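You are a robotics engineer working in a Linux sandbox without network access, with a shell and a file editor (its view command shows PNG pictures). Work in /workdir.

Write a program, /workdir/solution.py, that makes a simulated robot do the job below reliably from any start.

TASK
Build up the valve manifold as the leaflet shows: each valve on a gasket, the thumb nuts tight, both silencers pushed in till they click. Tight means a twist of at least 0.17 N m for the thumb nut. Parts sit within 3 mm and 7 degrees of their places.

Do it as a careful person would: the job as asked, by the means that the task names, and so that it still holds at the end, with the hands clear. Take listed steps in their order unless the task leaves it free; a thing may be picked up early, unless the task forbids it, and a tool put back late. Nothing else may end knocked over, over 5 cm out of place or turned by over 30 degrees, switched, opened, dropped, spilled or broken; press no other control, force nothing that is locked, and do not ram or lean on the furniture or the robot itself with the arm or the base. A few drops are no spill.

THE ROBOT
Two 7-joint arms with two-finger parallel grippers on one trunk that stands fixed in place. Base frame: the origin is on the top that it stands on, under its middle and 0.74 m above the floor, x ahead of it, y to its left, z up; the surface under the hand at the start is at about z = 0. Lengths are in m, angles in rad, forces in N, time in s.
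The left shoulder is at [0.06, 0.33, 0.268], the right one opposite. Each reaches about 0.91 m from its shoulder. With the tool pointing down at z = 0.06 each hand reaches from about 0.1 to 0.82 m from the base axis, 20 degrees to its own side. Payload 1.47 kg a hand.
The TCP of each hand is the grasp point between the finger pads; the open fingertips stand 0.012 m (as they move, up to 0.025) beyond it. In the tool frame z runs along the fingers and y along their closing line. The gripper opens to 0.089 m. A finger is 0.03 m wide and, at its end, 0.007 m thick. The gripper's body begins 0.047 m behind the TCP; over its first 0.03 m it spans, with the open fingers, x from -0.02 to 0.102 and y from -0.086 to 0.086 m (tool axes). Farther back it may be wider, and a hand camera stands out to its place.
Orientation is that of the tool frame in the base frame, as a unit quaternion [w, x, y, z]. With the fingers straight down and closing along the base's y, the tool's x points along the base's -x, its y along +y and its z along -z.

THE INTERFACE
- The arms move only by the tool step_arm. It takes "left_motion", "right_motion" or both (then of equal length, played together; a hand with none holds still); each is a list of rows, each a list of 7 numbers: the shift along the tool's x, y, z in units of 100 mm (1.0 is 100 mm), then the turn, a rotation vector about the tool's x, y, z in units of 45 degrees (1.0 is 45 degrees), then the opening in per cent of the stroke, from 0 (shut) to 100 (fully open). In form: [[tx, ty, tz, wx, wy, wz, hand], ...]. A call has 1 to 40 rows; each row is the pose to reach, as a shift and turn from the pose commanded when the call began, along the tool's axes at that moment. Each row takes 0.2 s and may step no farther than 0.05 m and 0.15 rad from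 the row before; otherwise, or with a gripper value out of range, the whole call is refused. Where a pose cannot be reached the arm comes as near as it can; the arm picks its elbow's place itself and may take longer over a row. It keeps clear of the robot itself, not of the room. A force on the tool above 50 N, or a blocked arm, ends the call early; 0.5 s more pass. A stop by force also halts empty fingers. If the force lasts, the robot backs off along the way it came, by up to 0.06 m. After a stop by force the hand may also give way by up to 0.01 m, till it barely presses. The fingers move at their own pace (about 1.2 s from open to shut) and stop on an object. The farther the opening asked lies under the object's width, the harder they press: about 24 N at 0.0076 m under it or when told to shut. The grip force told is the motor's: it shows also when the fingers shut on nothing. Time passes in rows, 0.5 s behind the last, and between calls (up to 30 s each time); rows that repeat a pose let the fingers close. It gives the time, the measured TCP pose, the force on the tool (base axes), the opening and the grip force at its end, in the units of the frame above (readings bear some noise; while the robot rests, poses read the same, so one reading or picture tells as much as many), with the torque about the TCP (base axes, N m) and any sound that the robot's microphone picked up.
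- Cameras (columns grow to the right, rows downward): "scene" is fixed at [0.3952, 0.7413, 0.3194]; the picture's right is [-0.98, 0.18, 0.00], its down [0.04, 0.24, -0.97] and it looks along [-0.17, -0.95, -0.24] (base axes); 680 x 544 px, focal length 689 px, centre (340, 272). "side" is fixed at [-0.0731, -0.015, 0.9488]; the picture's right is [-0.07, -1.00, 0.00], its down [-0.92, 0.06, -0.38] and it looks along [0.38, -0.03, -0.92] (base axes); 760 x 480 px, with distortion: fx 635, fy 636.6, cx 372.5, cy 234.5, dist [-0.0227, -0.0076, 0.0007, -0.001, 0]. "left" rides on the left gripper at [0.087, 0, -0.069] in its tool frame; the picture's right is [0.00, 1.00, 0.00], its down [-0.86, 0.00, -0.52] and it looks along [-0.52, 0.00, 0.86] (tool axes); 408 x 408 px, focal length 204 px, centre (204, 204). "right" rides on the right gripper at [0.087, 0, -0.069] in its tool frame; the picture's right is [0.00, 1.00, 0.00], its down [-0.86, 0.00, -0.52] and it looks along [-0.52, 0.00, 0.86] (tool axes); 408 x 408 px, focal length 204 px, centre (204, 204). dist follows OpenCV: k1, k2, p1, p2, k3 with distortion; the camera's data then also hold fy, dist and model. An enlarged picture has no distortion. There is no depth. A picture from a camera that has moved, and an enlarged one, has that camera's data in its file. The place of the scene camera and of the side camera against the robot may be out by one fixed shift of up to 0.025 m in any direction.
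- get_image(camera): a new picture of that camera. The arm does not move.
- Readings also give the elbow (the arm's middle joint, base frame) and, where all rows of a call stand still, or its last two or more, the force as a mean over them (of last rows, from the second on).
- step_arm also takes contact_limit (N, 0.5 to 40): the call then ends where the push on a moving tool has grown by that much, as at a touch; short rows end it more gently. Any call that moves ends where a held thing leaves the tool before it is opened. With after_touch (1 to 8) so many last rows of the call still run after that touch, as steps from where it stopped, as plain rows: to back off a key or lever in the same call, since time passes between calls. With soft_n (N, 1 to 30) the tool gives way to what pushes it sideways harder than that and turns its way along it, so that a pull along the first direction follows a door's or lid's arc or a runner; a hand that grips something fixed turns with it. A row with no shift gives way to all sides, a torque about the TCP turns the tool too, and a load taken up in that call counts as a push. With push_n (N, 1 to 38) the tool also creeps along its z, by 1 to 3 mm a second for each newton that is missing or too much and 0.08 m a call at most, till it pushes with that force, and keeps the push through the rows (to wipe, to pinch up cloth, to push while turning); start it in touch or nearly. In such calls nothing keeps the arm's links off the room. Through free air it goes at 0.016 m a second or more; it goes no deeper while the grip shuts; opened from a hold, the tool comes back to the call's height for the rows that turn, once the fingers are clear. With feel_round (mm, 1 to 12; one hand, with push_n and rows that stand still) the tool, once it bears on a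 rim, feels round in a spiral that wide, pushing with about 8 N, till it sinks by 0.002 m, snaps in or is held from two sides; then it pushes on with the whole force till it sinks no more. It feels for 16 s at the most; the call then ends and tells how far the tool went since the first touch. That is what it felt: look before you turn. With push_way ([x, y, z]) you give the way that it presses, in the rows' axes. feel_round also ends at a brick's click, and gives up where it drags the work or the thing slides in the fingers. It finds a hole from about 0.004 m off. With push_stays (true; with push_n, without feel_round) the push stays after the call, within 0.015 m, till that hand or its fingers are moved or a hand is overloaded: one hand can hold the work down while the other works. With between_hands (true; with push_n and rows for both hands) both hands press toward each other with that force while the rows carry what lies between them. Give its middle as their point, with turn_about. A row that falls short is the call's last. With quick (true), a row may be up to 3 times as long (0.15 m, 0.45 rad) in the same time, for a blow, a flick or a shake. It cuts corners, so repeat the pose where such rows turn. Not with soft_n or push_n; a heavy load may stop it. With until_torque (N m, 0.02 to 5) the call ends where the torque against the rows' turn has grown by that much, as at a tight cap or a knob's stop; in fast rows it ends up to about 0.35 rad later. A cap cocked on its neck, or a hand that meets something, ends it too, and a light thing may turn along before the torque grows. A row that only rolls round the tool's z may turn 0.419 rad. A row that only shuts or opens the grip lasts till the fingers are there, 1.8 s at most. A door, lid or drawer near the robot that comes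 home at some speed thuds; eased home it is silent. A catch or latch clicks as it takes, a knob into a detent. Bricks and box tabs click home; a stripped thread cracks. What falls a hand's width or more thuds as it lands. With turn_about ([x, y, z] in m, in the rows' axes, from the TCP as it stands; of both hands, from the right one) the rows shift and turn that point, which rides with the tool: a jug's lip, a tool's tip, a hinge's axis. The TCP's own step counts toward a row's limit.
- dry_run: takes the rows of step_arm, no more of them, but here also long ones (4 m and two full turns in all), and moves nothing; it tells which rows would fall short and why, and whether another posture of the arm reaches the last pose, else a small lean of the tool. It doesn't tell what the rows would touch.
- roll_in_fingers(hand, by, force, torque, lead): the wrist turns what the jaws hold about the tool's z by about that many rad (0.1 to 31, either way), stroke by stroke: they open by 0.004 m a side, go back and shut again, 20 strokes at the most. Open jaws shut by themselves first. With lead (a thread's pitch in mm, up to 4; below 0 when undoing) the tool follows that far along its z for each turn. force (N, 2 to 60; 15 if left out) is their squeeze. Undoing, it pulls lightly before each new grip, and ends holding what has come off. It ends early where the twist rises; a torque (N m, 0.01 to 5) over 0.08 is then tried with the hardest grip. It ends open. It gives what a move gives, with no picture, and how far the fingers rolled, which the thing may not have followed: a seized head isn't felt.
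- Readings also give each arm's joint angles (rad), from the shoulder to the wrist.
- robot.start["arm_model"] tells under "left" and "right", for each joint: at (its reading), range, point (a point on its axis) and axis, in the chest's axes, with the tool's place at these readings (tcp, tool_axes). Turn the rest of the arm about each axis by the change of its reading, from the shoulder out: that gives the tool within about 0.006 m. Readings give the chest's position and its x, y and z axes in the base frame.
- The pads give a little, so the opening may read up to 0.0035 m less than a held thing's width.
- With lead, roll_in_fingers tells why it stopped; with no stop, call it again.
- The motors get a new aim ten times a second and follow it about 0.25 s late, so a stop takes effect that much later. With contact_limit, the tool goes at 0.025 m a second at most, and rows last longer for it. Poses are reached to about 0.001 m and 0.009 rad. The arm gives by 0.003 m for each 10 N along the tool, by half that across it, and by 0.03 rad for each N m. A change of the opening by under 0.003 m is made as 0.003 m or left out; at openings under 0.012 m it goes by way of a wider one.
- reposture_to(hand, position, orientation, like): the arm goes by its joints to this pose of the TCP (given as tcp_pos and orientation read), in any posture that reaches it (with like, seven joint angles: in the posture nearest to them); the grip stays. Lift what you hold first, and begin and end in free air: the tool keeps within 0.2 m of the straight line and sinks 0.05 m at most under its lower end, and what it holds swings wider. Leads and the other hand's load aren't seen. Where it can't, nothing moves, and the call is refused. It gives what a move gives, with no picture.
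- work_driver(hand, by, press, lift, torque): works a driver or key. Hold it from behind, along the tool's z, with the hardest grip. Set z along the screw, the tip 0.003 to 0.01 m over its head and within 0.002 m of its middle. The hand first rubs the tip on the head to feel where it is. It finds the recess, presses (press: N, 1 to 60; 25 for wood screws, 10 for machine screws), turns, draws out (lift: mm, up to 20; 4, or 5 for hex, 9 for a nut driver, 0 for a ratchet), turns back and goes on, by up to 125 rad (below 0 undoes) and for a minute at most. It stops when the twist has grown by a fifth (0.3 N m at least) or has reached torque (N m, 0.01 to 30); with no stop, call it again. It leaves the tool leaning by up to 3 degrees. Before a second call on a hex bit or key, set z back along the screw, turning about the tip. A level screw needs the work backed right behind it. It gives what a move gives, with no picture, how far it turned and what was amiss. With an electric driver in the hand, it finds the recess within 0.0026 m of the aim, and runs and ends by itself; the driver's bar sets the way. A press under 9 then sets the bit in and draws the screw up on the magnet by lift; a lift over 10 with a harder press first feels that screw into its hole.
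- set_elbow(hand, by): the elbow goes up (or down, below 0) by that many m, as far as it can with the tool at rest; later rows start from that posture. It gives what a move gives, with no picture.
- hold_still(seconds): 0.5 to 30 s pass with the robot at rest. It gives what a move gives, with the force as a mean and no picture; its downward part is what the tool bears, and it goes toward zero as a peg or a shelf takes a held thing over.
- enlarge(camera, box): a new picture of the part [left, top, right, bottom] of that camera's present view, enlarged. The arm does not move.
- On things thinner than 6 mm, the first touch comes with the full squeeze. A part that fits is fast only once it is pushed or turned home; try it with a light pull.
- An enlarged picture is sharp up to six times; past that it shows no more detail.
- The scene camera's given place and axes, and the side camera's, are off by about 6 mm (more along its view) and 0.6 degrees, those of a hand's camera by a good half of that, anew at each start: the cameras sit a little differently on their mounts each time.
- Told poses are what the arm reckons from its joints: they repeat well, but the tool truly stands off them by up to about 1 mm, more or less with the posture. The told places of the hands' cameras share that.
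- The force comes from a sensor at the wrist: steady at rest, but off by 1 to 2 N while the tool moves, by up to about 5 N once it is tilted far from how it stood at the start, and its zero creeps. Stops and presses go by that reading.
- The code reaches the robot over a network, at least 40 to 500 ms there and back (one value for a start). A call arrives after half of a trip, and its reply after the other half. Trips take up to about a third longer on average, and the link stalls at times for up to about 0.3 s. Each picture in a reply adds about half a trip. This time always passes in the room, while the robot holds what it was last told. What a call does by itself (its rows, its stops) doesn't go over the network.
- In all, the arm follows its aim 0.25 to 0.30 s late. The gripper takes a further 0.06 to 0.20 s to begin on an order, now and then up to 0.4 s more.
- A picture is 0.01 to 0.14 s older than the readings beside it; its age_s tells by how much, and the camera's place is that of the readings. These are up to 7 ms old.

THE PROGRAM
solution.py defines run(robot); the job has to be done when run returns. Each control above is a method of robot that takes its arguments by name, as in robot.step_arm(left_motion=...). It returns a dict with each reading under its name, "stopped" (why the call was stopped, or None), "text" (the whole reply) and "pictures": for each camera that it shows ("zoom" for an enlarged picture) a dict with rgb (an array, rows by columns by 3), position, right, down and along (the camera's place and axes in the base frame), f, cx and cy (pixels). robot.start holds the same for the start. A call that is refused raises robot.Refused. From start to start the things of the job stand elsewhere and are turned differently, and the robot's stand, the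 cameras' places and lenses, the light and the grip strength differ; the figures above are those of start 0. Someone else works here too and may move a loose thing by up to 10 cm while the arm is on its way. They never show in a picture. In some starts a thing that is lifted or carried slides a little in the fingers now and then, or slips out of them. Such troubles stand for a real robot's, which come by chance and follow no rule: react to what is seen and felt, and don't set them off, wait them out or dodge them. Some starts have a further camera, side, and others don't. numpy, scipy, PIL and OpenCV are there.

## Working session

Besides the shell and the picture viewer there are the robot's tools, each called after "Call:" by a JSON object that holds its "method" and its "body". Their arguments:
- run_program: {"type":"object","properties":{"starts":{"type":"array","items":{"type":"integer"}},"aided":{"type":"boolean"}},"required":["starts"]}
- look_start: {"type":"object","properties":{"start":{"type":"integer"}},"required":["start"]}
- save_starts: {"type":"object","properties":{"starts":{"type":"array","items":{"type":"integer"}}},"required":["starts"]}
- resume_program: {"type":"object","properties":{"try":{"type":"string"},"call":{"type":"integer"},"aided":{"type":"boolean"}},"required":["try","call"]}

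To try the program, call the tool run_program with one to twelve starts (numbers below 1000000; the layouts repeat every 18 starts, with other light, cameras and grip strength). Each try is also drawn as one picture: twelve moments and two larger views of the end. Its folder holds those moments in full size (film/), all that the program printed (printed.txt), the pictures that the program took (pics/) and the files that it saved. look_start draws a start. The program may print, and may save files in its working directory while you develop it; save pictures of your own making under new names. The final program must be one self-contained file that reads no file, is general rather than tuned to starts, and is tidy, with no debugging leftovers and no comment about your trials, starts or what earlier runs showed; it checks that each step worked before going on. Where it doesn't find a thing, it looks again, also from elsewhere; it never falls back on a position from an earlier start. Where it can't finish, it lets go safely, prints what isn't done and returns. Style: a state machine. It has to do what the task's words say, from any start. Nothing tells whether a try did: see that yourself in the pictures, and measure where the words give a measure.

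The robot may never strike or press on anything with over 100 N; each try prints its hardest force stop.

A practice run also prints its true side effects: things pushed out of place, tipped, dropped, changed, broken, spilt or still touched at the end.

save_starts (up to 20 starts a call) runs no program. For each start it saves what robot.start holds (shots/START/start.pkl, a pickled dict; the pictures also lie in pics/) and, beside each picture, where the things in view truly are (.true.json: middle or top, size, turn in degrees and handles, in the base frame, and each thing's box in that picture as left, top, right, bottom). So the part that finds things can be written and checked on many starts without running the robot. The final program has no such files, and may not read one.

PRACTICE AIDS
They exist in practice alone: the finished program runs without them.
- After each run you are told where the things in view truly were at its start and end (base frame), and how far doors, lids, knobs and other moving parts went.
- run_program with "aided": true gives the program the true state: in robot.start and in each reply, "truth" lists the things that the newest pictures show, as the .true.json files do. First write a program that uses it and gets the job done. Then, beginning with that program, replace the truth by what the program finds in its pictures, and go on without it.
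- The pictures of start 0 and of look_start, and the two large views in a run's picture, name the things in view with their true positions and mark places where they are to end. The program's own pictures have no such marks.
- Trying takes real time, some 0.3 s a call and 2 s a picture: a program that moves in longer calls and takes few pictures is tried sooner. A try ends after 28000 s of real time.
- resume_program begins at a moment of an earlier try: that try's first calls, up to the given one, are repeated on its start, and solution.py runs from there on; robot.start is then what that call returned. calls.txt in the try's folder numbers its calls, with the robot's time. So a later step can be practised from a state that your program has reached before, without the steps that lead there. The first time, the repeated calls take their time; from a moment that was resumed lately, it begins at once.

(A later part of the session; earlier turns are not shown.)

```bash
cd /workdir && cat src/c_parts.py src/d_room.py
```

```text
# ------------------------------------------------------------------ the parts
# Their frames: origin in the middle of the underside (of gasket and valve: under the stud hole),
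# z up as built in, x away from the pin hole. Their shapes are given in mm.

GASKET_THICK, VALVE_HEIGHT, NUT_WIDTH, STEM_LENGTH = 3 * MM, 28 * MM, 24 * MM, 14.5 * MM
TRAY_HALF, TRAY_FLOOR, TRAY_RIM = np.array([74.5, 92]) * MM, 5 * MM, 12 * MM
HUES = {"red": 10, "yellow": 46, "green": 130, "blue": 220}
CHROMA = {"red": np.array([1, -0.7, -0.3]), "blue": np.array([-0.8, -0.2, 1]),
          "green": np.array([-0.7, 1, -0.3]), "yellow": np.array([0.6, 0.4, -1])}
MANIFOLD_BODY = ((-36, -122, -27), (36, 122, 0))
GASKET_BODY, VALVE_BODY, SOLENOID = ((-32, -13, 0), (32, 13, 3)), ((-32, -13, 0), (32, 13, 28)), ((32, -12, 2), (54, 12, 26))
NUT_PROFILE = ((0, 6, 7), (6.4, 15.6, 11.7))  # low, high, radius
SILENCER_PROFILE = ((1, 14.5, 3.9), (14.5, 22.5, 7.6), (22.5, 49, 7.5))
X, Y, Z = np.eye(3)


def block(low, high, eye, coloured=True, spacing=2.5):
    """The edges of a block that the eye sees; beyond the outline of a coloured one there is less colour."""
    limits, found = np.array([low, high], float), [np.zeros((0, 10))]
    for a, b in ((0, 1), (1, 2), (2, 0)):
        for i, j in itertools.product((0, 1), repeat=2):
            ways = np.array([(X, Y, Z)[a] * (2 * i - 1), (X, Y, Z)[b] * (2 * j - 1)])
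            start, end = limits.copy()
            start[a], start[b] = end[a], end[b] = limits[i, a], limits[j, b]
            facing = ways @ unit(eye / MM - (start + end) / 2)
            if facing.max() > 0.15 and facing.min() < 0.02:
                found.append(line(start, end, ways[facing.argmin()] * coloured, spacing))
            elif facing.min() > 0.15 and coloured:
                found.append(line(start, end))
    return np.vstack(found)


def faces_seen(eye, top):
    """The height of the top or of the underside, if the eye sees it well enough."""
    return [z for z, way in ((top, 1), (0, -1)) if way * unit(eye / MM - z * Z)[2] > 0.2]


def flanks(low, high, radius, eye):
    """The two lines that bound a cylinder as the eye sees it."""
    angles = np.arctan2(eye[1], eye[0]) + np.array([-1, 1]) * np.arccos(min(radius * MM / (np.hypot(*eye[:2]) + 1e-9), 0.85))
    return np.vstack([line((x, y, low), (x, y, high), spacing=1.5) for x, y in radius * np.c_[np.cos(angles), np.sin(angles)]])


def gasket_edges(eye):
    holes = [(0, 0, 3.45), (-22, 0, 2.95)] + [(x, y, 2.25) for x, y in STATION_PORTS]
    return np.vstack([block(*GASKET_BODY, eye)] + [ring(x, y, z, r, "in", 12) for x, y, r in holes for z in faces_seen(eye, 3)])


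def valve_edges(eye):
    found = [block(*VALVE_BODY, eye), block(*SOLENOID, eye, False, 6)]
    for z in faces_seen(eye, 28):
        found += [ring(0, 0, z, 3.65, "in", 20), ring(-22, 0, z, 3.15, "in", 20)] + [frame(14.1, 30.4, 10.2, z, -1)] * (z > 0)
    found = np.vstack(found)
    for box in (VALVE_BODY, SOLENOID):
        found = found[~behind(found[:, :3], eye, *np.multiply(box, MM), -0.3 * MM)]
    return found


def nut_edges(eye):
    found = [ring(0, 0, z, 3.3, None, 28) for z in faces_seen(eye, 16)]
    for low, high, radius in NUT_PROFILE:
        found += [ring(0, 0, z, radius, None, int(2.8 * radius)) for z in (low, high)] + [flanks(low, high, radius, eye)]
    found = np.vstack(found)
    rays = found[:, None, :3] / MM + unit(eye - found[:, None, :3]) * np.arange(1, 25, 1.5)[:, None]
    radii, heights = np.hypot(rays[..., 0], rays[..., 1]), rays[..., 2]
    hidden = [(radii < radius - 0.3) & (low < heights) & (heights < high) for low, high, radius in NUT_PROFILE]
    return found[~np.any(hidden, (0, 2))]


def silencer_edges(eye):
    """The outline of the turned body as the eye sees it, and the line between its black and white."""
    x, y, height = eye / MM
    toward, distance = np.arctan2(y, x), max(np.hypot(x, y), 9)
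    near, far = (toward - 1.3, toward + 1.3), (toward + np.pi - 1.3, toward + np.pi + 1.3)
    found = [ring(0, 0, 22.5, 7.5, None, 14, near), ring(0, 0, 51, 6, None, 12, far if height > 51 else near)]
    if height < 14.5 + 0.5 * distance:
        found.append(ring(0, 0, 0, 3, None, 8, near if height > 0 else far))
    for low, high, radius in SILENCER_PROFILE:
        under_collar = np.clip(7 * (height - high) / distance, 0, 11) if high < 15 else 0
        found.append(flanks(low, high - under_collar, radius, eye))
    return np.vstack(found)


def manifold_edges(eye):
    """Those of its top that the valves leave free."""
    outline = frame(-36.1, 35.7, 121.7, 0, 0)[::2]
    return np.vstack([outline[(np.abs(outline[:, 1]) > 75 * MM) | (outline[:, 0] < 0)]] + [ring(0, y, 0, 4.6, "in", 30) for y in EXHAUSTS]
                     + [ring(x, y, 0, 3.5, None, 8) for x in (-28, 28) for y in (-114, 114)])


def grid(xs, ys, zs):
    return np.array(list(itertools.product(xs, ys, zs)), float) * MM


def skin(low, high, spacing=4.5):
    """Points all over the faces of a block."""
    points = grid(*(np.unique(np.linspace(a, b, int((b - a) / spacing) + 2)) for a, b in zip(low, high)))
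    return points[np.any(np.isclose(points / MM, low) | np.isclose(points / MM, high), 1)]


def slab(x0, x1, y0, y1, z, spacing=4.5):
    return skin((x0, y0, z), (x1, y1, z), spacing)


def circles(radius, *heights):
    return np.vstack([ring(0, 0, z, radius, count=int(2 * radius))[:, :3] for z in heights])


@dataclass
class Grip:
    """Where the pads may close on a part (mm): along which of its axes, over what width and how far past the point."""
    point: tuple
    axis: np.ndarray
    width: float
    depths: tuple
    cost: float = 0.0


@dataclass(eq=False)
class Kind:
    name: str
    edges: Callable
    colour: str        # or None, for bare metal and for black and white
    bulk: np.ndarray   # points all over it
    middle: np.ndarray
    rests: list        # how it may lie on a flat top: (its axis that points up, regrips that it is then from being built in)
    grips: list
    lowest_finger: float  # the level that the fingers may reach down to when it is built in

    @property
    def is_round(self):
        return self.colour is None

    @property
    def channel(self):
        """The mix of colours in which its edges show best."""
        return CHROMA.get(self.colour, GREY)

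    @property
    def good_share(self):
        """The share of its edges that shows in a close view if its pose is right."""
        return 0.6 if self.is_round else 0.75

    def rest_height(self, rotation):
        """How high its middle is above what it lies on."""
        return -((self.bulk - self.middle) @ rotation[2]).min()


GASKET = Kind("gasket", gasket_edges, "red", skin(*GASKET_BODY), 1.5 * MM * Z, [(Z, 0), (-Z, 0)],
              [Grip((x, 0, 1.5), Y, 26, (4.5,), abs(x) / 6) for x in (0, -18, 18)] + [Grip((0, 0, 1.5), X, 64, (4.5,), 3)], -7 * MM)
VALVES = {colour: Kind(f"{colour} valve", valve_edges, colour, np.vstack([skin(*VALVE_BODY), skin(*SOLENOID)]), 14 * MM * Z,
                       [(Z, 0), (X, 1), (-X, 1.3), (Y, 2), (-Y, 2), (-Z, 2)],
                       [Grip((x, 0, z), axis, width, depths, abs(x) / 8) for x in (0, -16, 16)
                        for z, axis, width, depths in ((18, Y, 26, (10, 6)), (14, Z, 28, (7,)))]
                       + [Grip((11, 0, 14), X, 86, (7,), 3)], -8 * MM)
          for colour in ("blue", "yellow", "green")}
NUT = Kind("thumb nut", nut_edges, None, np.vstack([circles(7, 0, 16), circles(12, 6, 11, 16)]), 10 * MM * Z,
           [(Z, 0), (X, 1), (-X, 1), (-Z, 2)], [Grip((0, 0, 11.5), Y, 24, (6.5, 3.5)), Grip((0, 0, 14), Y, 24, (6,), 1)], -9 * MM)
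SILENCER = Kind("silencer", silencer_edges, None, np.vstack([circles(4, *range(0, 15, 3)), circles(8, *range(15, 52, 3))]), 30 * MM * Z,
                [(X, 0), (-X, 0)],
                [Grip((0, 0, z), Y, 15.5, (6.5, 3.5), ((z - 35) / 12) ** 2) for z in range(14, 51, 4)] + [Grip((0, 0, 25.5), Z, 51, (6, 3.5), 3)],
                13 * MM)
KINDS = [GASKET, *VALVES.values(), NUT, SILENCER]
MANIFOLD = Kind("manifold", manifold_edges, "metal",
                np.vstack([skin(*MANIFOLD_BODY, 6), slab(-50, -36, -65, 65, -8, 6), frame(-50, 50, 132, -27.5)[:, :3],
                           grid((-3, 3), np.add.outer(STATIONS, (-3, 3)).ravel(), range(6, 43, 6)), grid([-22], STATIONS, (6, 12))]),
                0 * Z, [], [], 0)


@dataclass(eq=False)
class Part:
    kind: Kind
    pose: np.ndarray
    views: list = field(default_factory=list)  # in which it was found
    sureness: float = 1.0

    @property
    def points(self):
        return place(self.pose, self.kind.bulk)

    @property
    def middle(self):
        return place(self.pose, self.kind.middle)

    def covers(self, point, view):
        """Whether the point lies within the part's outline in this view."""
        outline = cv2.convexHull(view.project(self.points).astype(np.float32))
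        return cv2.pointPolygonTest(outline, tuple(view.project(point)), True) > -3


# ------------------------------------------------------------------ finding parts

def ramp(value, zero, one):
    return np.clip((value - zero) / (one - zero), 0, 1).astype(np.float32)


def coloured(view, colour):
    """Which pixels have this colour."""
    hue, saturation, value = cv2.split(cv2.cvtColor(cv2.GaussianBlur(view.rgb, (0, 0), 0.6) / 255, cv2.COLOR_RGB2HSV))
    return (saturation > 0.36) & (value > 0.16) & (np.abs((hue - HUES[colour] + 180) % 360 - 180) < (36 if HUES[colour] > 90 else 18))


def disc(radius):
    return cv2.getStructuringElement(cv2.MORPH_ELLIPSE, (2 * int(radius + 0.5) + 1,) * 2)


class Outlines:
    """For each pixel of a view and each of 16 directions: whether an edge lies near it, of any sort or with its dark side that way."""

    def __init__(self, view, channel, point):
        self.view, self.scale = view, MM * view.f / view.depth(point)
        smooth = cv2.GaussianBlur(np.log(view.rgb + 25), (0, 0), max(0.8, 0.4 * self.scale))
        down, right = np.multiply(np.gradient(smooth, axis=(0, 1)), self.scale)
        across = [right * np.cos(a) + down * np.sin(a) for a in np.arange(16) * np.pi / 8]
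        sizes, signed = [np.linalg.norm(slope, axis=2) / np.sqrt(3) for slope in across[:8]], [-slope @ channel for slope in across]
        strengths = [sizes[k % 8] - 2 * sizes[(k + 4) % 8] for k in range(16)] + [signed[k] - 2 * np.abs(signed[k - 4]) for k in range(16)]
        self.maps = np.array([cv2.GaussianBlur(cv2.dilate(ramp(strength, 0.008, 0.035), disc(self.scale)), (0, 0), 0.6 * self.scale)
                              for strength in strengths])

    def match(self, kind, rotation, middles):
        """The share of the part's edge samples that show if it lies turned like this, for each place of its middle; and their count."""
        view, T = self.view, pose(rotation, middles.mean(0)) @ shift(*-kind.middle)
        samples = kind.edges(place(inv(T), view.eye))
        normals = edge_normals(view, samples, T)[2]
        layers = np.round(np.arctan2(normals[:, 1], normals[:, 0]) * 8 / np.pi).astype(int) % 16 + 16 * samples[:, 9].astype(int)
        offsets, shares = (samples[:, :3] - kind.middle) @ rotation.T, np.full(len(middles), float(len(samples) > 30))
        for stride in (len(samples) // 16, 1) if shares.any() else ():
            alive = shares > 0.45
            pixels = np.clip(view.project(middles[alive, None] + offsets[::stride]), 0, len(view.rgb) - 1).astype(int)
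            shares[alive] = self.maps[layers[::stride], pixels[..., 1], pixels[..., 0]].mean(1)
        return shares, len(samples)


def upward(axis):
    """The least turn that brings this axis of a part upright."""
    return turn(x=np.pi) if axis[2] < -0.999 else nudge(np.r_[0, 0, 0, unit(np.cross(axis, Z)) * np.arccos(axis[2])])


def attitudes(kind, strewn):
    """The rotations to try: how the part is laid out or, if strewn, any way that it may have fallen."""
    if kind.is_round:
        leans = np.arange(0, 181, 22.5) if strewn else (0, 90, 180) if kind is NUT else (0, 90)
        poses = [turn(z=yaw) @ turn(y=angle * DEG) for angle in leans
                 for yaw in np.linspace(0, 2 * np.pi, int(np.sin(angle * DEG) * (19 if kind is NUT else 35)) + 1, False)]
    else:
        rolls = (range(-60, 61, 30) if strewn else [0]) if kind is GASKET else range(0, 360, 30 if strewn else 180)
        poses = [turn(z=yaw * DEG) @ turn(y=pitch * DEG) @ turn(x=roll * DEG) for yaw in range(0, 360, 10) for roll in rolls
                 for pitch in ((0, -25, 25) if strewn and roll % 90 == 0 else [0])]
        if strewn and kind is not GASKET:
            poses += [turn(z=yaw * DEG) @ upward(end) for yaw in range(0, 360, 15) for end in (X, -X)]
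    return [T[:3, :3] for T in poses]


def best_fit(views, kind, guesses, slack, enough=1.0):
    """Fits the part from one guess after another, until a large enough share of its edges is found."""
    fits = []
    for guess in guesses:
        fits.append(fit_edges(views, kind.edges, kind.channel, guess, np.multiply(slack, (1, 1, 1, 1, 1, not kind.is_round))))
        if fits[-1].share >= enough:
            break
    return max(fits, key=lambda fit: fit.merit)


def measure(views, kind, guesses, rise, tilt):
    """Fits a loose part, whose height may be out by rise (mm) and whose lean by tilt (degrees)."""
    fits = [best_fit(views, kind, [T], (np.abs(T[:3, :3].T) @ [[4, tilt], [4, tilt], [rise, 10]]).T.ravel()) for T in guesses]
    return max(fits, key=lambda fit: fit.merit)


def hunches(view, kind, floor, strewn):
    """Where parts of this kind may lie, as (share of edges near their places, part); floor gives the height of what they lie on."""
    outlines = Outlines(view, kind.channel, view.on_level(np.full(2, len(view.rgb) / 2), 0.02))

    def around(image, radius):
        patch = disc(radius * outlines.scale)
        return cv2.filter2D(image.astype(np.float32), -1, patch / patch.sum())[::2, ::2]

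    if kind.is_round:
        likely = (around(coloured(view, "yellow"), 6) < 0.45) & (around(outlines.maps[:16].max(0), 14) > 0.25)
    else:
        likely = around(coloured(view, kind.colour), 10) > 0.45
    pixels = 2 * np.argwhere(likely)[:, ::-1] + 0.5
    pixels = pixels[view.sees(view.on_level(pixels, 0.02))]
    tiles = pixels // 68 @ (1, 100)
    for here in (pixels[tiles == tile] for tile in np.unique(tiles)):
        resting = cache(lambda rise: view.on_level(here, floor(view, here, rise)[:, None] + rise))
        for rotation in attitudes(kind, strewn):
            middles = resting(round(kind.rest_height(rotation), 3))
            shares = outlines.match(kind, rotation, middles)[0]
            while shares.max() > 0.6:
                best = shares.argmax()
                yield shares[best], Part(kind, pose(rotation, middles[best]) @ shift(*-kind.middle), [view])
                shares[np.linalg.norm(middles - middles[best], axis=1) < 15 * MM] = 0


def survey(view, kinds, floor, strewn=False):
    """The parts that seem to be in the view, the surest first."""
    found = []
    for kind in kinds:
        guesses = sorted(hunches(view, kind, floor, strewn), key=lambda hunch: -hunch[0])
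        for _ in range(6):
            if guesses:
                score, part = guesses[0]
                gaps = np.linalg.norm([other.middle - part.middle for _, other in guesses], axis=1)
                rivals = [other.pose for (_, other), gap in zip(guesses, gaps) if gap < 8 * MM][:3]
                fit = measure([view], kind, rivals, 3 if kind.is_round else 15, 10 if strewn else 1)
                part.pose, part.sureness = fit.pose, (score + fit.share) / 2
                found.append(part)
                guesses = [guess for guess, gap in zip(guesses, gaps) if gap > 15 * MM]
    parts = []
    for part in sorted(found, key=lambda part: -part.sureness):
        if part.sureness > 0.6 and not any(other.covers(part.middle, view) for other in parts):
            parts.append(part)
    return parts


def locate(part, strewn=False):
    """Seeks the part about the ray of the view that found it, and fits it to all its views."""
    kind, far, aside = part.kind, part.views[0], 9 if strewn else 2
    ray = far.on_level(far.project(part.middle), part.middle[2] + np.arange(-30, 36, 2)[:, None] * MM)
    places = (ray[ray[:, 2] > -2 * MM, None] + slab(-aside, aside, -aside, aside, 0, 2.1)).reshape(-1, 3)
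    all_outlines, guesses = [Outlines(view, kind.channel, part.middle) for view in part.views], []
    for rotation in attitudes(kind, strewn):
        middles, merits = places, np.zeros(len(places))
        for outlines in all_outlines:
            if len(middles):
                shares, count = outlines.match(kind, rotation, middles)
                middles, merits = middles[shares > 0.45], (merits + count * (shares - 0.5))[shares > 0.45]
        if len(middles):
            guesses.append((merits.max(), pose(rotation, middles[merits.argmax()]) @ shift(*-kind.middle)))
    guesses.sort(key=lambda guess: -guess[0])
    poses = [T for _, T in guesses[:10 if strewn else 4]]
    return measure(part.views, kind, poses + [part.pose] * (strewn or not poses), 4, 12 if strewn else 1)


def relocate_manifold(view, was):
    """Fits the manifold where it was, unless it fits clearly better elsewhere within a hand's width."""
    outlines, places, guesses = Outlines(view, GREY, was[:3, 3]), place(was, slab(-110, 110, -110, 110, 0, 2.1)), []
    for yaw in range(-30, 31):
        rotation = (was @ turn(z=yaw * DEG))[:3, :3]
        shares = outlines.match(MANIFOLD, rotation, places)[0]
        guesses.append((shares.max(), pose(rotation, places[shares.argmax()])))
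    guesses.sort(key=lambda guess: -guess[0])
    here, there = (best_fit([view], MANIFOLD, poses, (3, 3, 0, 0, 0, 2)) for poses in ([was], [T for _, T in guesses[:3]]))
    return there if there.share > here.share + 0.1 else here


def blobs(mask):
    """The outlines of the mask's patches, largest first."""
    outlines = cv2.findContours(mask.astype(np.uint8), cv2.RETR_EXTERNAL, cv2.CHAIN_APPROX_NONE)[0]
    return sorted((outline[:, 0] for outline in outlines), key=cv2.contourArea, reverse=True)


def find_tray(view):
    """The pose of the yellow tray, if all of it is in the view."""
    for outline in blobs(coloured(view, "yellow"))[:1]:
        rim = view.on_level(outline + 0.5, TRAY_RIM)[:, :2]
        corners = cv2.boxPoints(cv2.minAreaRect(rim.astype(np.float32)))
        short, long = sorted(corners[1:3] - corners[:2], key=np.linalg.norm)
        if np.allclose([np.linalg.norm(short), np.linalg.norm(long)], 2 * TRAY_HALF, atol=8 * MM):
            return flat(*corners.mean(0), 0, np.arctan(short[1] / short[0]))
    return None


def valve_order(view, manifold):
    """The valves' colours from left to right, from the largest drawing that has all three in a row, or None."""
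    found = []
    for colour in VALVES:
        drawn = [(colour, view.on_level(outline.mean(0), 0.03), cv2.contourArea(outline)) for outline in blobs(coloured(view, colour))]
        found.append([blob for blob in drawn if blob[1][0] > manifold[0, 3] + 0.12 and blob[2] > 20][:5])
    for triple in sorted(itertools.product(*found), key=lambda triple: -min(blob[2] for blob in triple)):
        colours, (left, middle, right), _ = zip(*sorted(triple, key=lambda blob: -blob[1][1]))
        span = left - right
        if 0.02 < span[1] < 0.09 and abs(span[0]) < 0.6 * span[1] and np.linalg.norm((left + right) / 2 - middle) < 0.2 * span[1]:
            return colours
    return None


# ------------------------------------------------------------------ room to move

YELLOW_TRAY_POINTS = np.vstack([frame(-x, x, y, 12)[:, :3] for x, y in ((74.5, 92), (72, 89.5))]
                               + [ring(35, y, z, r)[:, :3] for y in (-30, 30) for z in (14, 22) for r in (4, 8)]
                               + [ring(-35, y, 11, 2, count=4)[:, :3] for y in (-54, 0, 54)])
GREY_TRAY_POINTS = np.vstack([frame(-50 + rim, 160 - rim, 92 - rim, 13)[:, :3] for rim in (0, 3)]  # about its middle rib
                             + [slab(-25, 25, y - 5, y + 5, 17) for y in (-54, 0, 54)])
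ROBOT_POINTS = np.vstack([ring(x, y, z, radius, count=36)[:, :3] for z in range(10, 340, 15)
                          for x, y, radius in ((60, 330, 70), (60, -330, 70), (20, 0, 70))])


class Room:
    """What is known to stand where, as points that a hand has to keep off."""

    def __init__(self):
        self.fixed, self.trays = ROBOT_POINTS, {}
        self.manifold = self.yellow_tray = self.leaflet_foot = None
        self.loose = []
        self.built = []  # with their poses on the manifold

    def furnish(self, manifold):
        """Keeps the hands off what stands around the manifold: the leaflet, the wall and all that is beyond the trays."""
        self.manifold, self.leaflet_foot = manifold, manifold[:3, 3] * (1, 1, 0) + (0.135, 0, 0)
        leaflet = slab(0, 193, -260, 260, 0, 10) @ np.array([[1, 0, 1.4], [0, 1, 0], [0, 0, 0]])
        beyond_trays = [slab(-285, 215, *sorted((side * near, side * far)), z, 15)
                        for side in (-1, 1) for near, far, z in ((390, 430, 50), (430, 620, 120))]
        wall = grid(range(-285, 215, 20), [-620], range(120, 400, 20))
        self.fixed = np.vstack([ROBOT_POINTS, np.vstack([leaflet, wall, *beyond_trays]) + self.leaflet_foot])

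    def note_parts(self, view, parts):
        """The parts found in the view replace those that were known there. On and by the manifold, too much looks like a part."""
        self.loose = [part for part in self.loose if not view.sees(part.points).all()]
        for part in reversed(parts):
            x, y, _ = np.abs(place(inv(self.manifold), part.middle))
            if part.sureness > 0.7 and (x > 0.06 or y > 0.135) and self.may_be_loose(part, 9 * MM):
                self.note_part(part)

    def note_part(self, part):
        self.loose = [part] + self.others(part)

    def note_trays(self, view):
        """The yellow tray shows by its colour, the grey one by the row of gaskets on its ribs."""
        tray = find_tray(view)
        if tray is not None:
            self.yellow_tray, self.trays["yellow"] = tray, place(tray, YELLOW_TRAY_POINTS)
        row = sorted((part.middle for part in self.loose if part.kind is GASKET), key=lambda middle: middle[1])
        if len(row) == 3 and abs(np.linalg.norm(row[2] - row[0]) - 108 * MM) < 5 * MM:
            (x, y, _), (dx, dy, _) = np.mean(row, 0), row[2] - row[0]
            self.trays["grey"] = place(flat(x, y, 0, np.arctan2(-dx, dy)), GREY_TRAY_POINTS)

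    @property
    def clear_height(self):
        """Above this, a hand is clear of the manifold, the trays and all parts."""
        return max([0.1] + [part.points[:, 2].max() + 20 * MM for part in self.loose])

    def others(self, part):
        return [other for other in self.loose if np.linalg.norm((other.middle - part.middle)[:2]) > 12 * MM]

    def obstacles(self, parts):
        on_manifold = np.vstack([MANIFOLD.bulk] + [part.points for part in self.built])
        return np.vstack([self.fixed, place(self.manifold, on_manifold), *self.trays.values()] + [part.points for part in parts])

    @property
    def solids(self):
        """The manifold and what is built on it as boxes in its frame."""
        return [np.multiply(MANIFOLD_BODY, MM)] + [(part.points.min(0), part.points.max(0)) for part in self.built]

    def floor(self, view, pixels, rise):
        """The height of what parts lie on whose middles show at these pixels, rise above it."""
        heights = np.full(len(pixels), TRAY_FLOOR)
        for low, high in self.solids:
            top = self.manifold[2, 3] + high[2]
            over = place(inv(self.manifold), view.on_level(pixels, top + rise))
            heights[np.all((over > low - 2 * MM) & (over < high + 2 * MM), 1, where=[True, True, False]) & (top > heights)] = top
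        return heights

    def may_be_loose(self, part, doubt):
        """Not if it is built in, drawn on the leaflet, in a basket, or sunk in something by more than the doubt about its place."""
        x, y, _ = part.middle - self.leaflet_foot
        gaps = [(place(self.manifold, other.middle) - part.middle)[:2] for other in self.built if other.kind is part.kind]
        return ((x < 0 or abs(y) > 0.23) and abs(y) < 0.44 and all(np.linalg.norm(gap) > 12 * MM for gap in gaps)
                and min(gap_to(place(inv(self.manifold), part.points), self.solids), part.points[:, 2].min()) > -doubt)

    def spare_places(self, kind):
        """Where a part may be set aside, as (cost, place). Round ones may roll, so they go into their tray if they can."""
        places = [(4.0, place(self.manifold, (0, y * MM, 0))) for y in (92, -92)]
        if kind.is_round and self.yellow_tray is not None:
            places += [(np.linalg.norm(spot) / 0.1, place(self.yellow_tray, spot + TRAY_FLOOR * Z)) for spot in slab(-40, 40, -60, 60, 0, 12)]
        return places


def crowding(tool, opening, obstacles, floor):
    """Nothing for a gap of 5 mm between hand and obstacles, a little for a narrower one and a lot for an overlap."""
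    gap = clearance(tool, opening, obstacles, floor) / MM
    return 3 * max(0.0, 1 - gap / 5) + 10 * max(0.0, 0.5 - gap) if gap > -4 else np.inf


# ------------------------------------------------------------------ grasps
# A part that doesn't lie as it is built in is gripped with a tilt and put down with the opposite one.

REGRIP_COST = 10


@dataclass(eq=False)
class Grasp:
    """The pads close on the part's grip and reach past it by depth, with gap on either side as they come."""
    part: Part
    grip: Grip
    frame: np.ndarray  # at the grip's point: y is the closing line and z the way in
    tilt: float
    depth: float
    gap: float

    @property
    def width(self):
        return self.grip.width * MM

    @property
    def opening(self):
        return min(self.width + 2 * self.gap, STROKE)

    @cached_property
    def tool(self):
        sine, cosine = abs(np.sin(self.tilt)), np.cos(self.tilt)
        along_tip = min(self.depth / (sine + 1e-9), 2 * FINGER_HALF_WIDTH)
        up_the_sides = (2 * self.depth - along_tip * sine) / cosine
        return self.frame @ turn(y=self.tilt) @ shift(np.copysign(FINGER_HALF_WIDTH - along_tip / 2, self.tilt), 0,
                                                      up_the_sides / 2 - fingertip(self.width))

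    @property
    def load(self):
        """The part with its pose in the tool frame."""
        return Part(self.part.kind, inv(self.tool) @ self.part.pose)

    def backed(self, by):
        return shift(*-by * self.frame[:3, 2]) @ self.tool


def twins(part):
    """The poses that the part may be said to have: a round one is turned about its axis until its y is level."""
    if part.kind.is_round:
        x, y, z = part.pose[2, :3]
        spins = np.arange(0, 180, 15) * DEG if abs(z) > np.cos(12 * DEG) else [0]
        return [part.pose @ turn(z=np.arctan2(y, x) + spin) for spin in spins]
    return [part.pose] + [part.pose @ shift(z=GASKET_THICK) @ turn(x=np.pi)] * (part.kind is GASKET)


def grasps(part):
    """The ways to grip the part, as (cost, grasp)."""
    for T, grip, way in itertools.product(twins(part), part.kind.grips, (1, -1)):
        closing = way * T[:3, :3] @ grip.axis
        if abs(closing[2]) < np.sin(46 * DEG):
            inward = unit(closing[2] * closing - Z)
            frame = pose(np.c_[np.cross(closing, inward), closing, inward], place(T, np.multiply(grip.point, MM)))
            for tilt, depth, gap in itertools.product((0, 12, 24, 35, 45, 55, -12, -24), grip.depths, (5, 3.5, 2.5)):
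                yield (grip.cost + abs(tilt) / 15 + (grip.depths[0] - depth) / 3 + 4 * abs(closing[2]),
                       Grasp(Part(part.kind, T), grip, frame, tilt * DEG, depth * MM, gap * MM))


def awkwardness(tool):
    """The cost of putting something down with the tool in this attitude; endless if that can't be done."""
    tilt = tool_tilt(tool) / DEG
    return max(0.0, abs(tilt) - 35) / 4 if abs(tool[2, 1]) < 0.3 and -50 < tilt < 60 else np.inf


def finger_level(load, width):
    """How low the fingers reach in the frame of the part that they hold."""
    return lowest(inv(load.pose), finger_boxes(width))


def seat_cost(load, width):
    """The cost of building the part in as it is held; endless if that can't be done."""
    spare = (finger_level(load, width) - load.kind.lowest_finger) / MM
    return max(0.0, 4 - spare) + awkwardness(inv(load.pose)) if spare > 0 else np.inf


def rests_in_reach(load):
    """How the held part can be put down, as (cost, its pose with its middle over the origin)."""
    for up, regrips in load.kind.rests:
        rest = upward(up)
        cost = REGRIP_COST * regrips + awkwardness(rest @ inv(load.pose))
        if cost < np.inf:
            yield cost, raised(rest, load.kind.rest_height(rest[:3, :3])) @ shift(*-load.kind.middle)


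def onward_cost(grasp, reluctance=0.0):
    """What it costs to bring the part to its seat from this grasp, at once or by setting it aside."""
    cost = seat_cost(grasp.load, grasp.width)
    if cost < np.inf:
        return cost
    return 8 + reluctance + min((cost for cost, _ in rests_in_reach(grasp.load)), default=np.inf)
```

```bash
cd /workdir && cat src/e_job.py
```

```text
# ------------------------------------------------------------------ the job

CALIBRATION_VIEWS = [(0, 25, (0.01, 0, 0.11)), (85, 0, (0, 0, 0.1)), (170, 0, (-0.01, 0, 0.1)), (60, -25, (0, 0, 0.1)),
                     (0, -30, (0, 0, 0.09)), (0, 0, (0, 0.05, 0.09)), (0, 0, (0, -0.05, 0.09))]  # yaw, tilt, place over the manifold
LOOKOUTS = [(0.01, 0.26), (0, 0.08), (-0.08, 0.2), (0.03, 0.38), (0, -0.08), (-0.12, 0), (0.08, 0.2), (0, -0.24)]  # y toward the hand's side
LET_GO_HEIGHTS = {NUT: 6.5 * MM, SILENCER: 2 * MM}  # how far above their seats these stand before they are made fast
TIGHT = 0.175  # N m
MOST_TRIES = 10


class State(Enum):
    GET_READY = auto()
    CALIBRATE = auto()
    READ_LEAFLET = auto()
    NEXT_STEP = auto()
    FIND = auto()
    PICK = auto()
    SET_ASIDE = auto()
    CARRY = auto()
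    LOWER = auto()
    PRESS_HOME = auto()
    SCREW_DOWN = auto()
    TIGHTEN = auto()
    CHECK = auto()
    RECOVER = auto()
    FINISH = auto()
    DONE = auto()


@dataclass(eq=False)
class Step:
    title: str
    hand: Hand
    kind: Kind
    seat: np.ndarray  # the part's pose on the manifold
    fast: bool = False
    tries: int = 0
    last_seen: Part = None  # as it was when the fingers last met it
    tried: list = field(default_factory=list)  # the tool poses of its grasps so far

    @cached_property
    def result(self):
        return Part(self.kind, self.seat)


class Job:
    """The state machine: each state is the method of its name and gives the next state."""

    def __init__(self, robot):
        readings = {key: value for key, value in robot.start.items() if key != "pictures"}
        self.room = Room()
        self.hands = self.left, self.right = [Hand(robot, name, readings, self.room) for name in ("left", "right")]
        self.hand, self.steps = self.right, None
        self.part = self.grasp = self.seat = None
        self.setbacks = 0

    @property
    def step(self):
        return self.steps[0]

    def run(self, state=State.GET_READY):
        while state is not State.DONE:
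            try:
                state = getattr(self, state.name.lower())()
            except Trouble as trouble:
                print(f"{state.name}: {trouble}")
                self.setbacks += 1
                state = State.RECOVER if self.setbacks < MOST_TRIES else State.FINISH

    # -------------------------------------------------------------- shared moves

    def take_turn(self, hand):
        if hand is not self.hand:
            self.hand.park()
            self.hand = hand

    def view_of(self, point, distance, radius, tilt=25 * DEG):
        """A picture of the point from above, or None if the arm can't get there."""
        hand = self.hand
        hand.opening = STROKE
        for yaw in (60, 20, 100):
            if hand.travel(looking_at(np.array(point), distance, hand.side * yaw * DEG, tilt)):
                return hand.look(point, radius)
        return None

    def close_view(self, part):
        centre = (part.points.min(0) + part.points.max(0)) / 2
        return self.hand.look(centre, np.linalg.norm(part.points - centre, axis=1).max() + 12 * MM)

    def load_in_room(self):
        return Part(self.hand.load.kind, self.hand.tcp @ self.hand.load.pose)

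    def follow_load(self):
        """Looks how the part sits in the fingers now."""
        hand, part, axis = self.hand, self.load_in_room(), self.grasp.grip.axis
        if abs(hand.width - self.grasp.width) > 4 * MM:
            raise Trouble(f"the {part.kind.name} is no longer in the fingers")
        pivot = shift(*place(hand.load.pose, np.multiply(self.grasp.grip.point, MM)))
        slid = [raised(hand.tcp @ shift(x * MM) @ pivot @ turn(y=angle * DEG) @ inv(pivot) @ hand.load.pose, -z * MM)
                for angle in (0, -9, 9) for x in (0, -3, 3) for z in (0, 3, 6, -3)]
        fit = best_fit([self.close_view(part)], part.kind, slid, np.r_[1.5 - axis, 0.7 + 2.3 * axis], enough=part.kind.good_share)
        if fit.share < 0.42:
            raise Trouble(f"the {part.kind.name} doesn't sit in the fingers as it should")
        hand.load = Part(part.kind, inv(hand.tcp) @ fit.pose)

    def let_go(self):
        hand = self.hand
        hand.grip(min(hand.width + 9 * MM, STROKE))
        if hand.load:
            self.step.last_seen, hand.load = self.load_in_room(), None
        hand.go(raised(hand.aim, 40 * MM), step=0.02, settle=0)

    def put_down(self, options):
        tool, = self.hand.reach(options, 15 * MM)
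        self.hand.feel(raised(tool, -4 * MM), 5)
        self.let_go()
        self.room.note_part(self.step.last_seen)

    # -------------------------------------------------------------- getting ready

    def get_ready(self):
        for hand in self.hands:
            hand.opening = STROKE
            hand.park()
        return State.CALIBRATE

    def calibrate(self):
        for hand in (self.right, self.left):
            if hand.manifold is None:
                self.take_turn(hand)
                self.calibrate_camera(self.find_manifold())
        self.room.furnish(self.left.manifold)
        return State.READ_LEAFLET

    def find_manifold(self):
        known = [tuple(hand.manifold[:2, 3]) for hand in self.hands if hand.manifold is not None]
        for x, y in known + list(itertools.product((0.28, 0.37, 0.22), (-0.04, 0.05, -0.13, 0.14, -0.22))):
            view = self.view_of((x, y, MANIFOLD_TOP), 0.25 - 0.01 * self.setbacks, 0.125)
            sighting = view and sight_ports(view)
            if sighting:
                return sighting[0]
        raise Trouble("the manifold is nowhere to be seen")

    def calibrate_camera(self, rough):
        hand, sightings = self.hand, []
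        for yaw, tilt, over in CALIBRATION_VIEWS:
            if hand.travel(tool_pose(place(rough, over), hand.side * yaw * DEG, tilt * DEG)):
                view = hand.look(rough[:3, 3], 0.062)
                sighting = sight_ports(view, rough)
                if sighting:
                    sightings.append((view, *sighting[1:]))
        if len(sightings) < 5:
            raise Trouble(f"the {hand.name} camera saw the ports too seldom")
        correction, manifold, scatter = solve_camera(sightings, rough)
        if scatter > 0.5 * MM:
            raise Trouble(f"the {hand.name} camera's views don't agree")
        hand.correction, hand.manifold = correction, manifold

    def read_leaflet(self):
        for aside in (0, -0.08, 0.08):
            view = self.view_of(self.room.leaflet_foot + (0.035, aside, 0.053), 0.25, 0.17, -12 * DEG)
            colours = view and valve_order(view, self.room.manifold)
            if colours:
                break
        else:
            raise Trouble("the valves' order can't be read from the leaflet")
        stack = [(self.left, [GASKET] * 3, 0), (self.left, [VALVES[colour] for colour in colours], GASKET_THICK),
                 (self.right, [NUT] * 3, GASKET_THICK + VALVE_HEIGHT)]
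        layers = [[Step(f"{kind.name} on station {number}", hand, kind, shift(0, y * MM, z))
                   for number, kind, y in zip((1, 2, 3), kinds, STATIONS)] for hand, kinds, z in stack]
        layers.append([Step(f"silencer in the {side} exhaust", self.right, SILENCER, shift(0, y * MM, -STEM_LENGTH))
                       for side, y in zip(("left", "right"), EXHAUSTS)])
        self.steps = [step for layer in layers for step in layer + layer[:-1]]  # a finished layer is checked once more
        return State.NEXT_STEP

    # -------------------------------------------------------------- fetching a part

    def next_step(self):
        if not self.steps:
            return State.FINISH
        self.setbacks = 0
        self.step.hand.out_of_reach.clear()
        self.take_turn(self.step.hand)
        return State.CHECK if self.step.result in self.room.built else State.FIND

    def find(self):
        """Seeks the step's part: first where it was last seen, then in its tray, then all round."""
        step, room, last_seen = self.step, self.room, self.step.last_seen
        step.tries, step.last_seen = step.tries + 1, None
        if step.tries > MOST_TRIES:
            return State.FINISH
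        if last_seen in room.loose and self.study(Part(step.kind, last_seen.pose)):
            return State.PICK
        if last_seen and self.search(last_seen.middle[:2], as_laid_out=False):
            return State.PICK
        if any(self.search(room.manifold[:2, 3] + (x, self.hand.side * y), as_laid_out=True) for x, y in LOOKOUTS):
            return State.PICK
        raise Trouble(f"no {step.kind.name} is to be seen")

    def search(self, centre, as_laid_out):
        """Looks at the place from above and follows up the leads; first, if asked, those that lie as parts are laid out."""
        room, wanted = self.room, self.step.kind
        view = self.view_of(np.r_[centre, 0.01], 0.27 - 0.01 * self.setbacks, 0.14)
        if view is None:
            return False
        room.note_parts(view, survey(view, [kind for kind in KINDS if kind.is_round == wanted.is_round], room.floor))
        room.note_trays(view)
        while leads := [part for part in room.loose if as_laid_out and part.kind is wanted and view in part.views]:
            if self.inspect(leads):
                return True
        leads = [part for part in survey(view, [wanted], room.floor, strewn=True) if room.may_be_loose(part, 9 * MM)]
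        return any(map(self.study, sorted(leads, key=lambda part: np.linalg.norm(part.middle[:2] - centre) - 0.4 * part.sureness)))

    def inspect(self, leads):
        """Measures the handiest of the parts from close by, and studies it if it doesn't fit well. Tells whether it is there."""
        try:
            self.hover(leads, 70 * MM)
        except OutOfReach:
            return self.study(leads[0])
        self.part.views.append(self.close_view(self.part))
        fit = locate(self.part)
        if fit.share < self.part.kind.good_share:
            return self.study(self.part)
        self.part.pose = fit.pose
        return True

    def study(self, part):
        """Measures the part, however it lies, from two opposite sides. Tells whether it is there."""
        hand, room, over, yaws = self.hand, self.room, part.middle + 0.095 * Z, np.arange(0, 360, 20) * DEG
        room.note_part(part)
        try:
            first, = hand.reach([([], tool_pose(over, yaw)) for yaw in yaws])
            part.views.append(self.close_view(part))
            hand.reach([([4 * (np.pi - abs(wrap(yaw - tool_yaw(first))))], tool_pose(over, yaw)) for yaw in yaws])
            part.views.append(self.close_view(part))
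            fit = locate(part, strewn=True)
        except OutOfReach:
            fit = Fit(part.pose)
        room.loose.remove(part)
        self.part = Part(part.kind, fit.pose)
        if fit.share < 0.55 or not room.may_be_loose(self.part, 4 * MM):
            return False
        room.note_part(self.part)
        return True

    def hover(self, parts, above):
        """Chooses one of the parts and a grasp for it, and brings the hand over it."""
        def costs(cost, grasp, obstacles):
            yield cost
            yield onward_cost(grasp, 2 * (self.step.tries - 1)) + 3 * sum(alike(grasp.tool, tool) for tool in self.step.tried)
            yield crowding(grasp.tool, grasp.opening, np.vstack([obstacles, grasp.part.points]), grasp.part.points[:, 2].min())
            if not self.step.kind.is_round and seat_cost(grasp.load, grasp.width) < np.inf:
                (crowded,), tool, _ = next(self.seatings(grasp.load, grasp.width, obstacles))
                yield min(crowded + self.hand.strain(tool), 2 * REGRIP_COST)

        options = []
        for part in parts:
            obstacles = self.room.obstacles(self.room.others(part))
            options += [(costs(cost, grasp, obstacles), grasp.tool, part, grasp) for cost, grasp in grasps(part)]
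        _, self.part, self.grasp = self.hand.reach(options, above)

    def pick(self):
        self.hover([self.part], 65 * MM)
        hand, grasp, name = self.hand, self.grasp, self.part.kind.name
        self.step.tried.append(grasp.tool)
        self.step.last_seen, self.step.fast = self.part, False
        hand.grip(grasp.opening)
        hand.go(grasp.backed(40 * MM))
        if hand.feel(grasp.tool, 5) and hand.tcp[2, 3] > grasp.tool[2, 3] + grasp.depth - 1 * MM:
            raise Trouble(f"the fingers met something on their way down to the {name}")
        hand.grip(0)
        if not -3.5 * MM < hand.width - grasp.width < 1.5 * MM:
            raise Trouble(f"the fingers didn't close on the {name}")
        x, _, z = place(inv(hand.tcp), grasp.tool[:3, 3])
        hand.load = Part(self.part.kind, shift(x, 0, z) @ grasp.load.pose)
        self.room.loose = self.room.others(self.part)
        if hand.feel(raised(hand.aim, 30 * MM), 12, step=5 * MM):
            raise Trouble(f"the {name} didn't come up in the fingers")
        return State.CARRY if seat_cost(hand.load, grasp.width) < np.inf else State.SET_ASIDE

    def set_aside(self):
        """Puts the part down where, and so that, the hand can get a better grip on it."""
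        hand, kind, width = self.hand, self.step.kind, self.grasp.width
        obstacles = self.room.obstacles(self.room.loose)
        taken = np.vstack([obstacles] + [place(self.room.manifold, step.result.points) for step in self.steps if step.kind is GASKET])

        def costs(cost, part, tool, again, floor):
            yield cost
            near = taken[(np.linalg.norm(taken - part.middle, axis=1) < 0.07) & (taken[:, 2] > floor + 1.5 * MM)]
            yield 0 if np.linalg.norm(part.points[::5, None] - near, axis=2).min(initial=1) > 7 * MM else np.inf
            yield crowding(tool, width + 9 * MM, obstacles, floor)
            yield crowding(again, width + 14 * MM, obstacles, floor)
            yield 2 * hand.strain(again)

        options = []
        for cost, rest in rests_in_reach(hand.load):
            _, best = min(grasps(Part(kind, rest)), key=lambda pair: pair[0] + onward_cost(pair[1]))
            tool = rest @ inv(hand.load.pose)
            fall = max(0.0, -lowest(tool, finger_boxes(width)))
            for (place_cost, spot), yaw in itertools.product(self.room.spare_places(kind), np.arange(0, 360, 20) * DEG):
                there = flat(*spot, yaw)
                put = raised(there @ tool, fall)
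                options.append((costs(3 * cost + place_cost + fall / (2 * MM), Part(kind, there @ rest), put, there @ best.tool, spot[2]), put))
        self.put_down(options)
        return State.FIND

    # -------------------------------------------------------------- building it in

    def over_seat(self, by):
        """The tool pose that holds the part this far above its seat."""
        return raised(self.seat, by) @ inv(self.hand.load.pose)

    def above_seat(self):
        return self.load_in_room().pose[2, 3] - self.seat[2, 3]

    @property
    def entry(self):
        """How far above its seat the part meets its stud or port."""
        return STEM_LENGTH if self.step.kind is SILENCER else STUD_HEIGHT - self.step.seat[2, 3]

    def seatings(self, load, width, obstacles):
        """The ways to build the part in from this hold, as (costs, the tool's pose, the part's pose)."""
        for yaw in range(0, 360, 10) if load.kind.is_round else [0]:
            seat = self.hand.manifold @ self.step.seat @ turn(z=yaw * DEG)
            tool = seat @ inv(load.pose)
            yield [crowding(tool, width + 9 * MM, obstacles, seat[2, 3])], tool, seat

    def carry(self):
        hand, width = self.hand, self.grasp.width
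        self.follow_load()
        if seat_cost(hand.load, width) == np.inf:
            return State.SET_ASIDE
        try:
            _, self.seat = hand.reach(self.seatings(hand.load, width, self.room.obstacles(self.room.loose)), self.entry + 8 * MM)
        except OutOfReach:
            return State.SET_ASIDE
        return State.LOWER

    def lower(self):
        """Lowers the part onto its stud or into its port; where it catches, the hand feels round for the way in."""
        hand = self.hand
        for spiral in (2.5, 3, 4):
            self.follow_load()
            low_enough = max(LET_GO_HEIGHTS.get(self.step.kind, 0), -finger_level(hand.load, self.grasp.width)) + 2.5 * MM
            hand.go(self.over_seat(self.entry + 5 * MM), step=0.01)
            hand.feel(self.over_seat(-2 * MM), 5)
            for level, wide in ((self.entry - 2.5 * MM, spiral), (low_enough, 1.5)):
                if self.above_seat() > max(level, low_enough):
                    hand.play([hand.aim] * 2, push_n=8, feel_round=wide, push_way=list(-hand.aim[2, :3]))
                    hand.feel(raised(hand.aim, -2 * MM - self.above_seat()), 5)
            if self.above_seat() < low_enough:
                self.let_go()
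                return State.CHECK
            hand.go(raised(hand.aim, self.entry + 8 * MM - self.above_seat()), step=0.01)
        raise Trouble(f"the {self.step.kind.name} doesn't go down to its seat")

    def press_home(self):
        """Pushes on the silencer's top with shut fingers."""
        hand = self.hand
        top = place(hand.manifold @ self.step.seat, (0, 0, 51 * MM))
        hand.opening = 0
        pressed, = hand.reach([([], tool_pose(top + fingertip(0) * Z, hand.side * yaw * DEG)) for yaw in (30, 60, 90)], 25 * MM, 6)
        reply = hand.play(hand.rows_to([raised(pressed, -14 * MM)], 2 * MM, 0.05), contact_limit=26)
        self.step.fast = "snap" in reply["text"] or "click" in reply["text"] or bool(reply["stopped"])
        hand.go(raised(pressed, 30 * MM), settle=0)
        return State.CHECK

    def on_nut(self, yaw, by=0.0):
        return tool_pose(place(self.hand.manifold @ self.step.seat, (0, 0, 7 * MM + fingertip(NUT_WIDTH) + by)), yaw)

    def roll(self, angle, **options):
        """Rolls the tool about its own axis, clockwise from above."""
        count = int(abs(angle) / 0.41) + 1
        return self.hand.play([self.hand.aim @ turn(z=angle * (i + 1) / count) for i in range(count)], **options)

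    def stroke(self, length, torque, press=0.0):
        """Turns the open hand back, grips the nut and turns it. Tells whether the twist rose to torque."""
        hand = self.hand
        hand.grip(NUT_WIDTH + 8 * MM)
        self.roll(-np.clip(2.5 - hand.side * hand.joints[6], 0, length))
        hand.go(self.on_nut(tool_yaw(hand.aim), press))
        hand.grip(0)
        if abs(hand.width - NUT_WIDTH) > 3 * MM:
            raise Trouble("the fingers didn't close on the nut")
        if press:
            hand.play([raised(hand.aim, -press)])
        reply = self.roll(min(length, 2.8 + hand.side * hand.joints[6]), until_torque=torque)
        return "torque" in (reply["stopped"] or "")

    def screw_down(self):
        hand = self.hand
        hand.opening = NUT_WIDTH + 8 * MM
        on_nut, = hand.reach([([], self.on_nut(0))], 25 * MM)
        if hand.feel(on_nut, 5):
            raise Trouble("the fingers met something on their way down to the nut")
        for stroke in range(13):
            if self.stroke(5.0, 0.08, 1.5 * MM if stroke == 0 else 0):
                return State.TIGHTEN
        raise Trouble("the nut doesn't come to its seat")

    def tighten(self):
        """The nut is tight once it has borne the twist in three strokes."""
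        borne = 0
        for _ in range(12):
            borne += self.stroke(3.2, TIGHT)
            if borne == 3:
                self.step.fast = True
                break
        self.let_go()
        return State.CHECK

    def check(self):
        """Looks where the manifold is now, and whether and how the step's part sits on it."""
        hand, step = self.hand, self.step
        self.room.built = [part for part in self.room.built if part is not step.result]
        self.follow_manifold()
        seat = hand.manifold @ step.seat
        guesses = [raised(seat, z * MM) for z in (0, 4, 8, 12)]
        if step.kind in VALVES.values():
            guesses.append(raised(seat, VALVE_HEIGHT) @ turn(x=np.pi))
        fit = best_fit([self.close_view(Part(step.kind, seat))], step.kind, guesses, (0.4, 0.4, 3, 1, 1, 4))
        off = as_vector(inv(seat) @ fit.pose)
        if fit.share < 0.55 or np.linalg.norm(off[:2]) > 2 * MM or np.linalg.norm(off[3:]) > 5 * DEG:
            return State.FIND
        if off[2] < 2 * MM and (step.fast or not step.kind.is_round):
            self.room.built.append(step.result)
            self.room.loose = self.room.others(Part(step.kind, seat))
            self.steps.pop(0)
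            return State.NEXT_STEP
        step.tries += 1
        if step.tries > MOST_TRIES:
            return State.FINISH
        return {NUT: State.SCREW_DOWN, SILENCER: State.PRESS_HOME}.get(step.kind, State.FIND)

    def follow_manifold(self):
        """Looks at the manifold from above and, if it has been moved, takes its new place for both hands."""
        hand = self.hand
        hand.opening = STROKE
        for _ in range(3):
            hand.reach([([abs(yaw - 15) / 20], tool_pose(place(hand.manifold, (0.01, 0, 0.13)), hand.side * yaw * DEG)) for yaw in (15, 0, 40)])
            fit = relocate_manifold(hand.look(hand.manifold[:3, 3], 0.14), hand.manifold)
            if fit.share < 0.4:
                fit = relocate_manifold(hand.look(), hand.manifold)
            moved, ends = inv(hand.manifold) @ fit.pose, grid([0], EXHAUSTS, [0])
            if fit.share < 0.4 or np.linalg.norm(place(moved, ends) - ends, axis=1).max() < 1.4 * MM:
                return
            for holder in (*self.hands, self.room):
                holder.manifold = holder.manifold @ moved

    # -------------------------------------------------------------- setbacks and the end

    def free_hand(self):
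        """Puts back what the hand still holds, and lifts it clear."""
        hand = self.hand
        hand.resync()
        hand.grip(hand.opening)
        if hand.load and hand.width > 5 * MM:
            self.put_down([([], self.grasp.tool)])
        else:
            self.let_go()

    def recover(self):
        self.free_hand()
        if self.setbacks > 1:
            self.hand.park()
        if self.steps is None:
            return State.GET_READY if self.room.manifold is None else State.READ_LEAFLET
        return State.CHECK

    def finish(self):
        for action in (self.free_hand, self.hand.park):
            try:
                action()
            except Trouble as trouble:
                print(f"FINISH: {trouble}")
        if self.steps is None:
            print("Not done: nothing is built.")
        elif self.steps:
            print("Not done:", "; ".join(dict.fromkeys(step.title for step in self.steps if step.result not in self.room.built)))
        else:
            print("The manifold is built.")
        return State.DONE


def run(robot):
    Job(robot).run()
```

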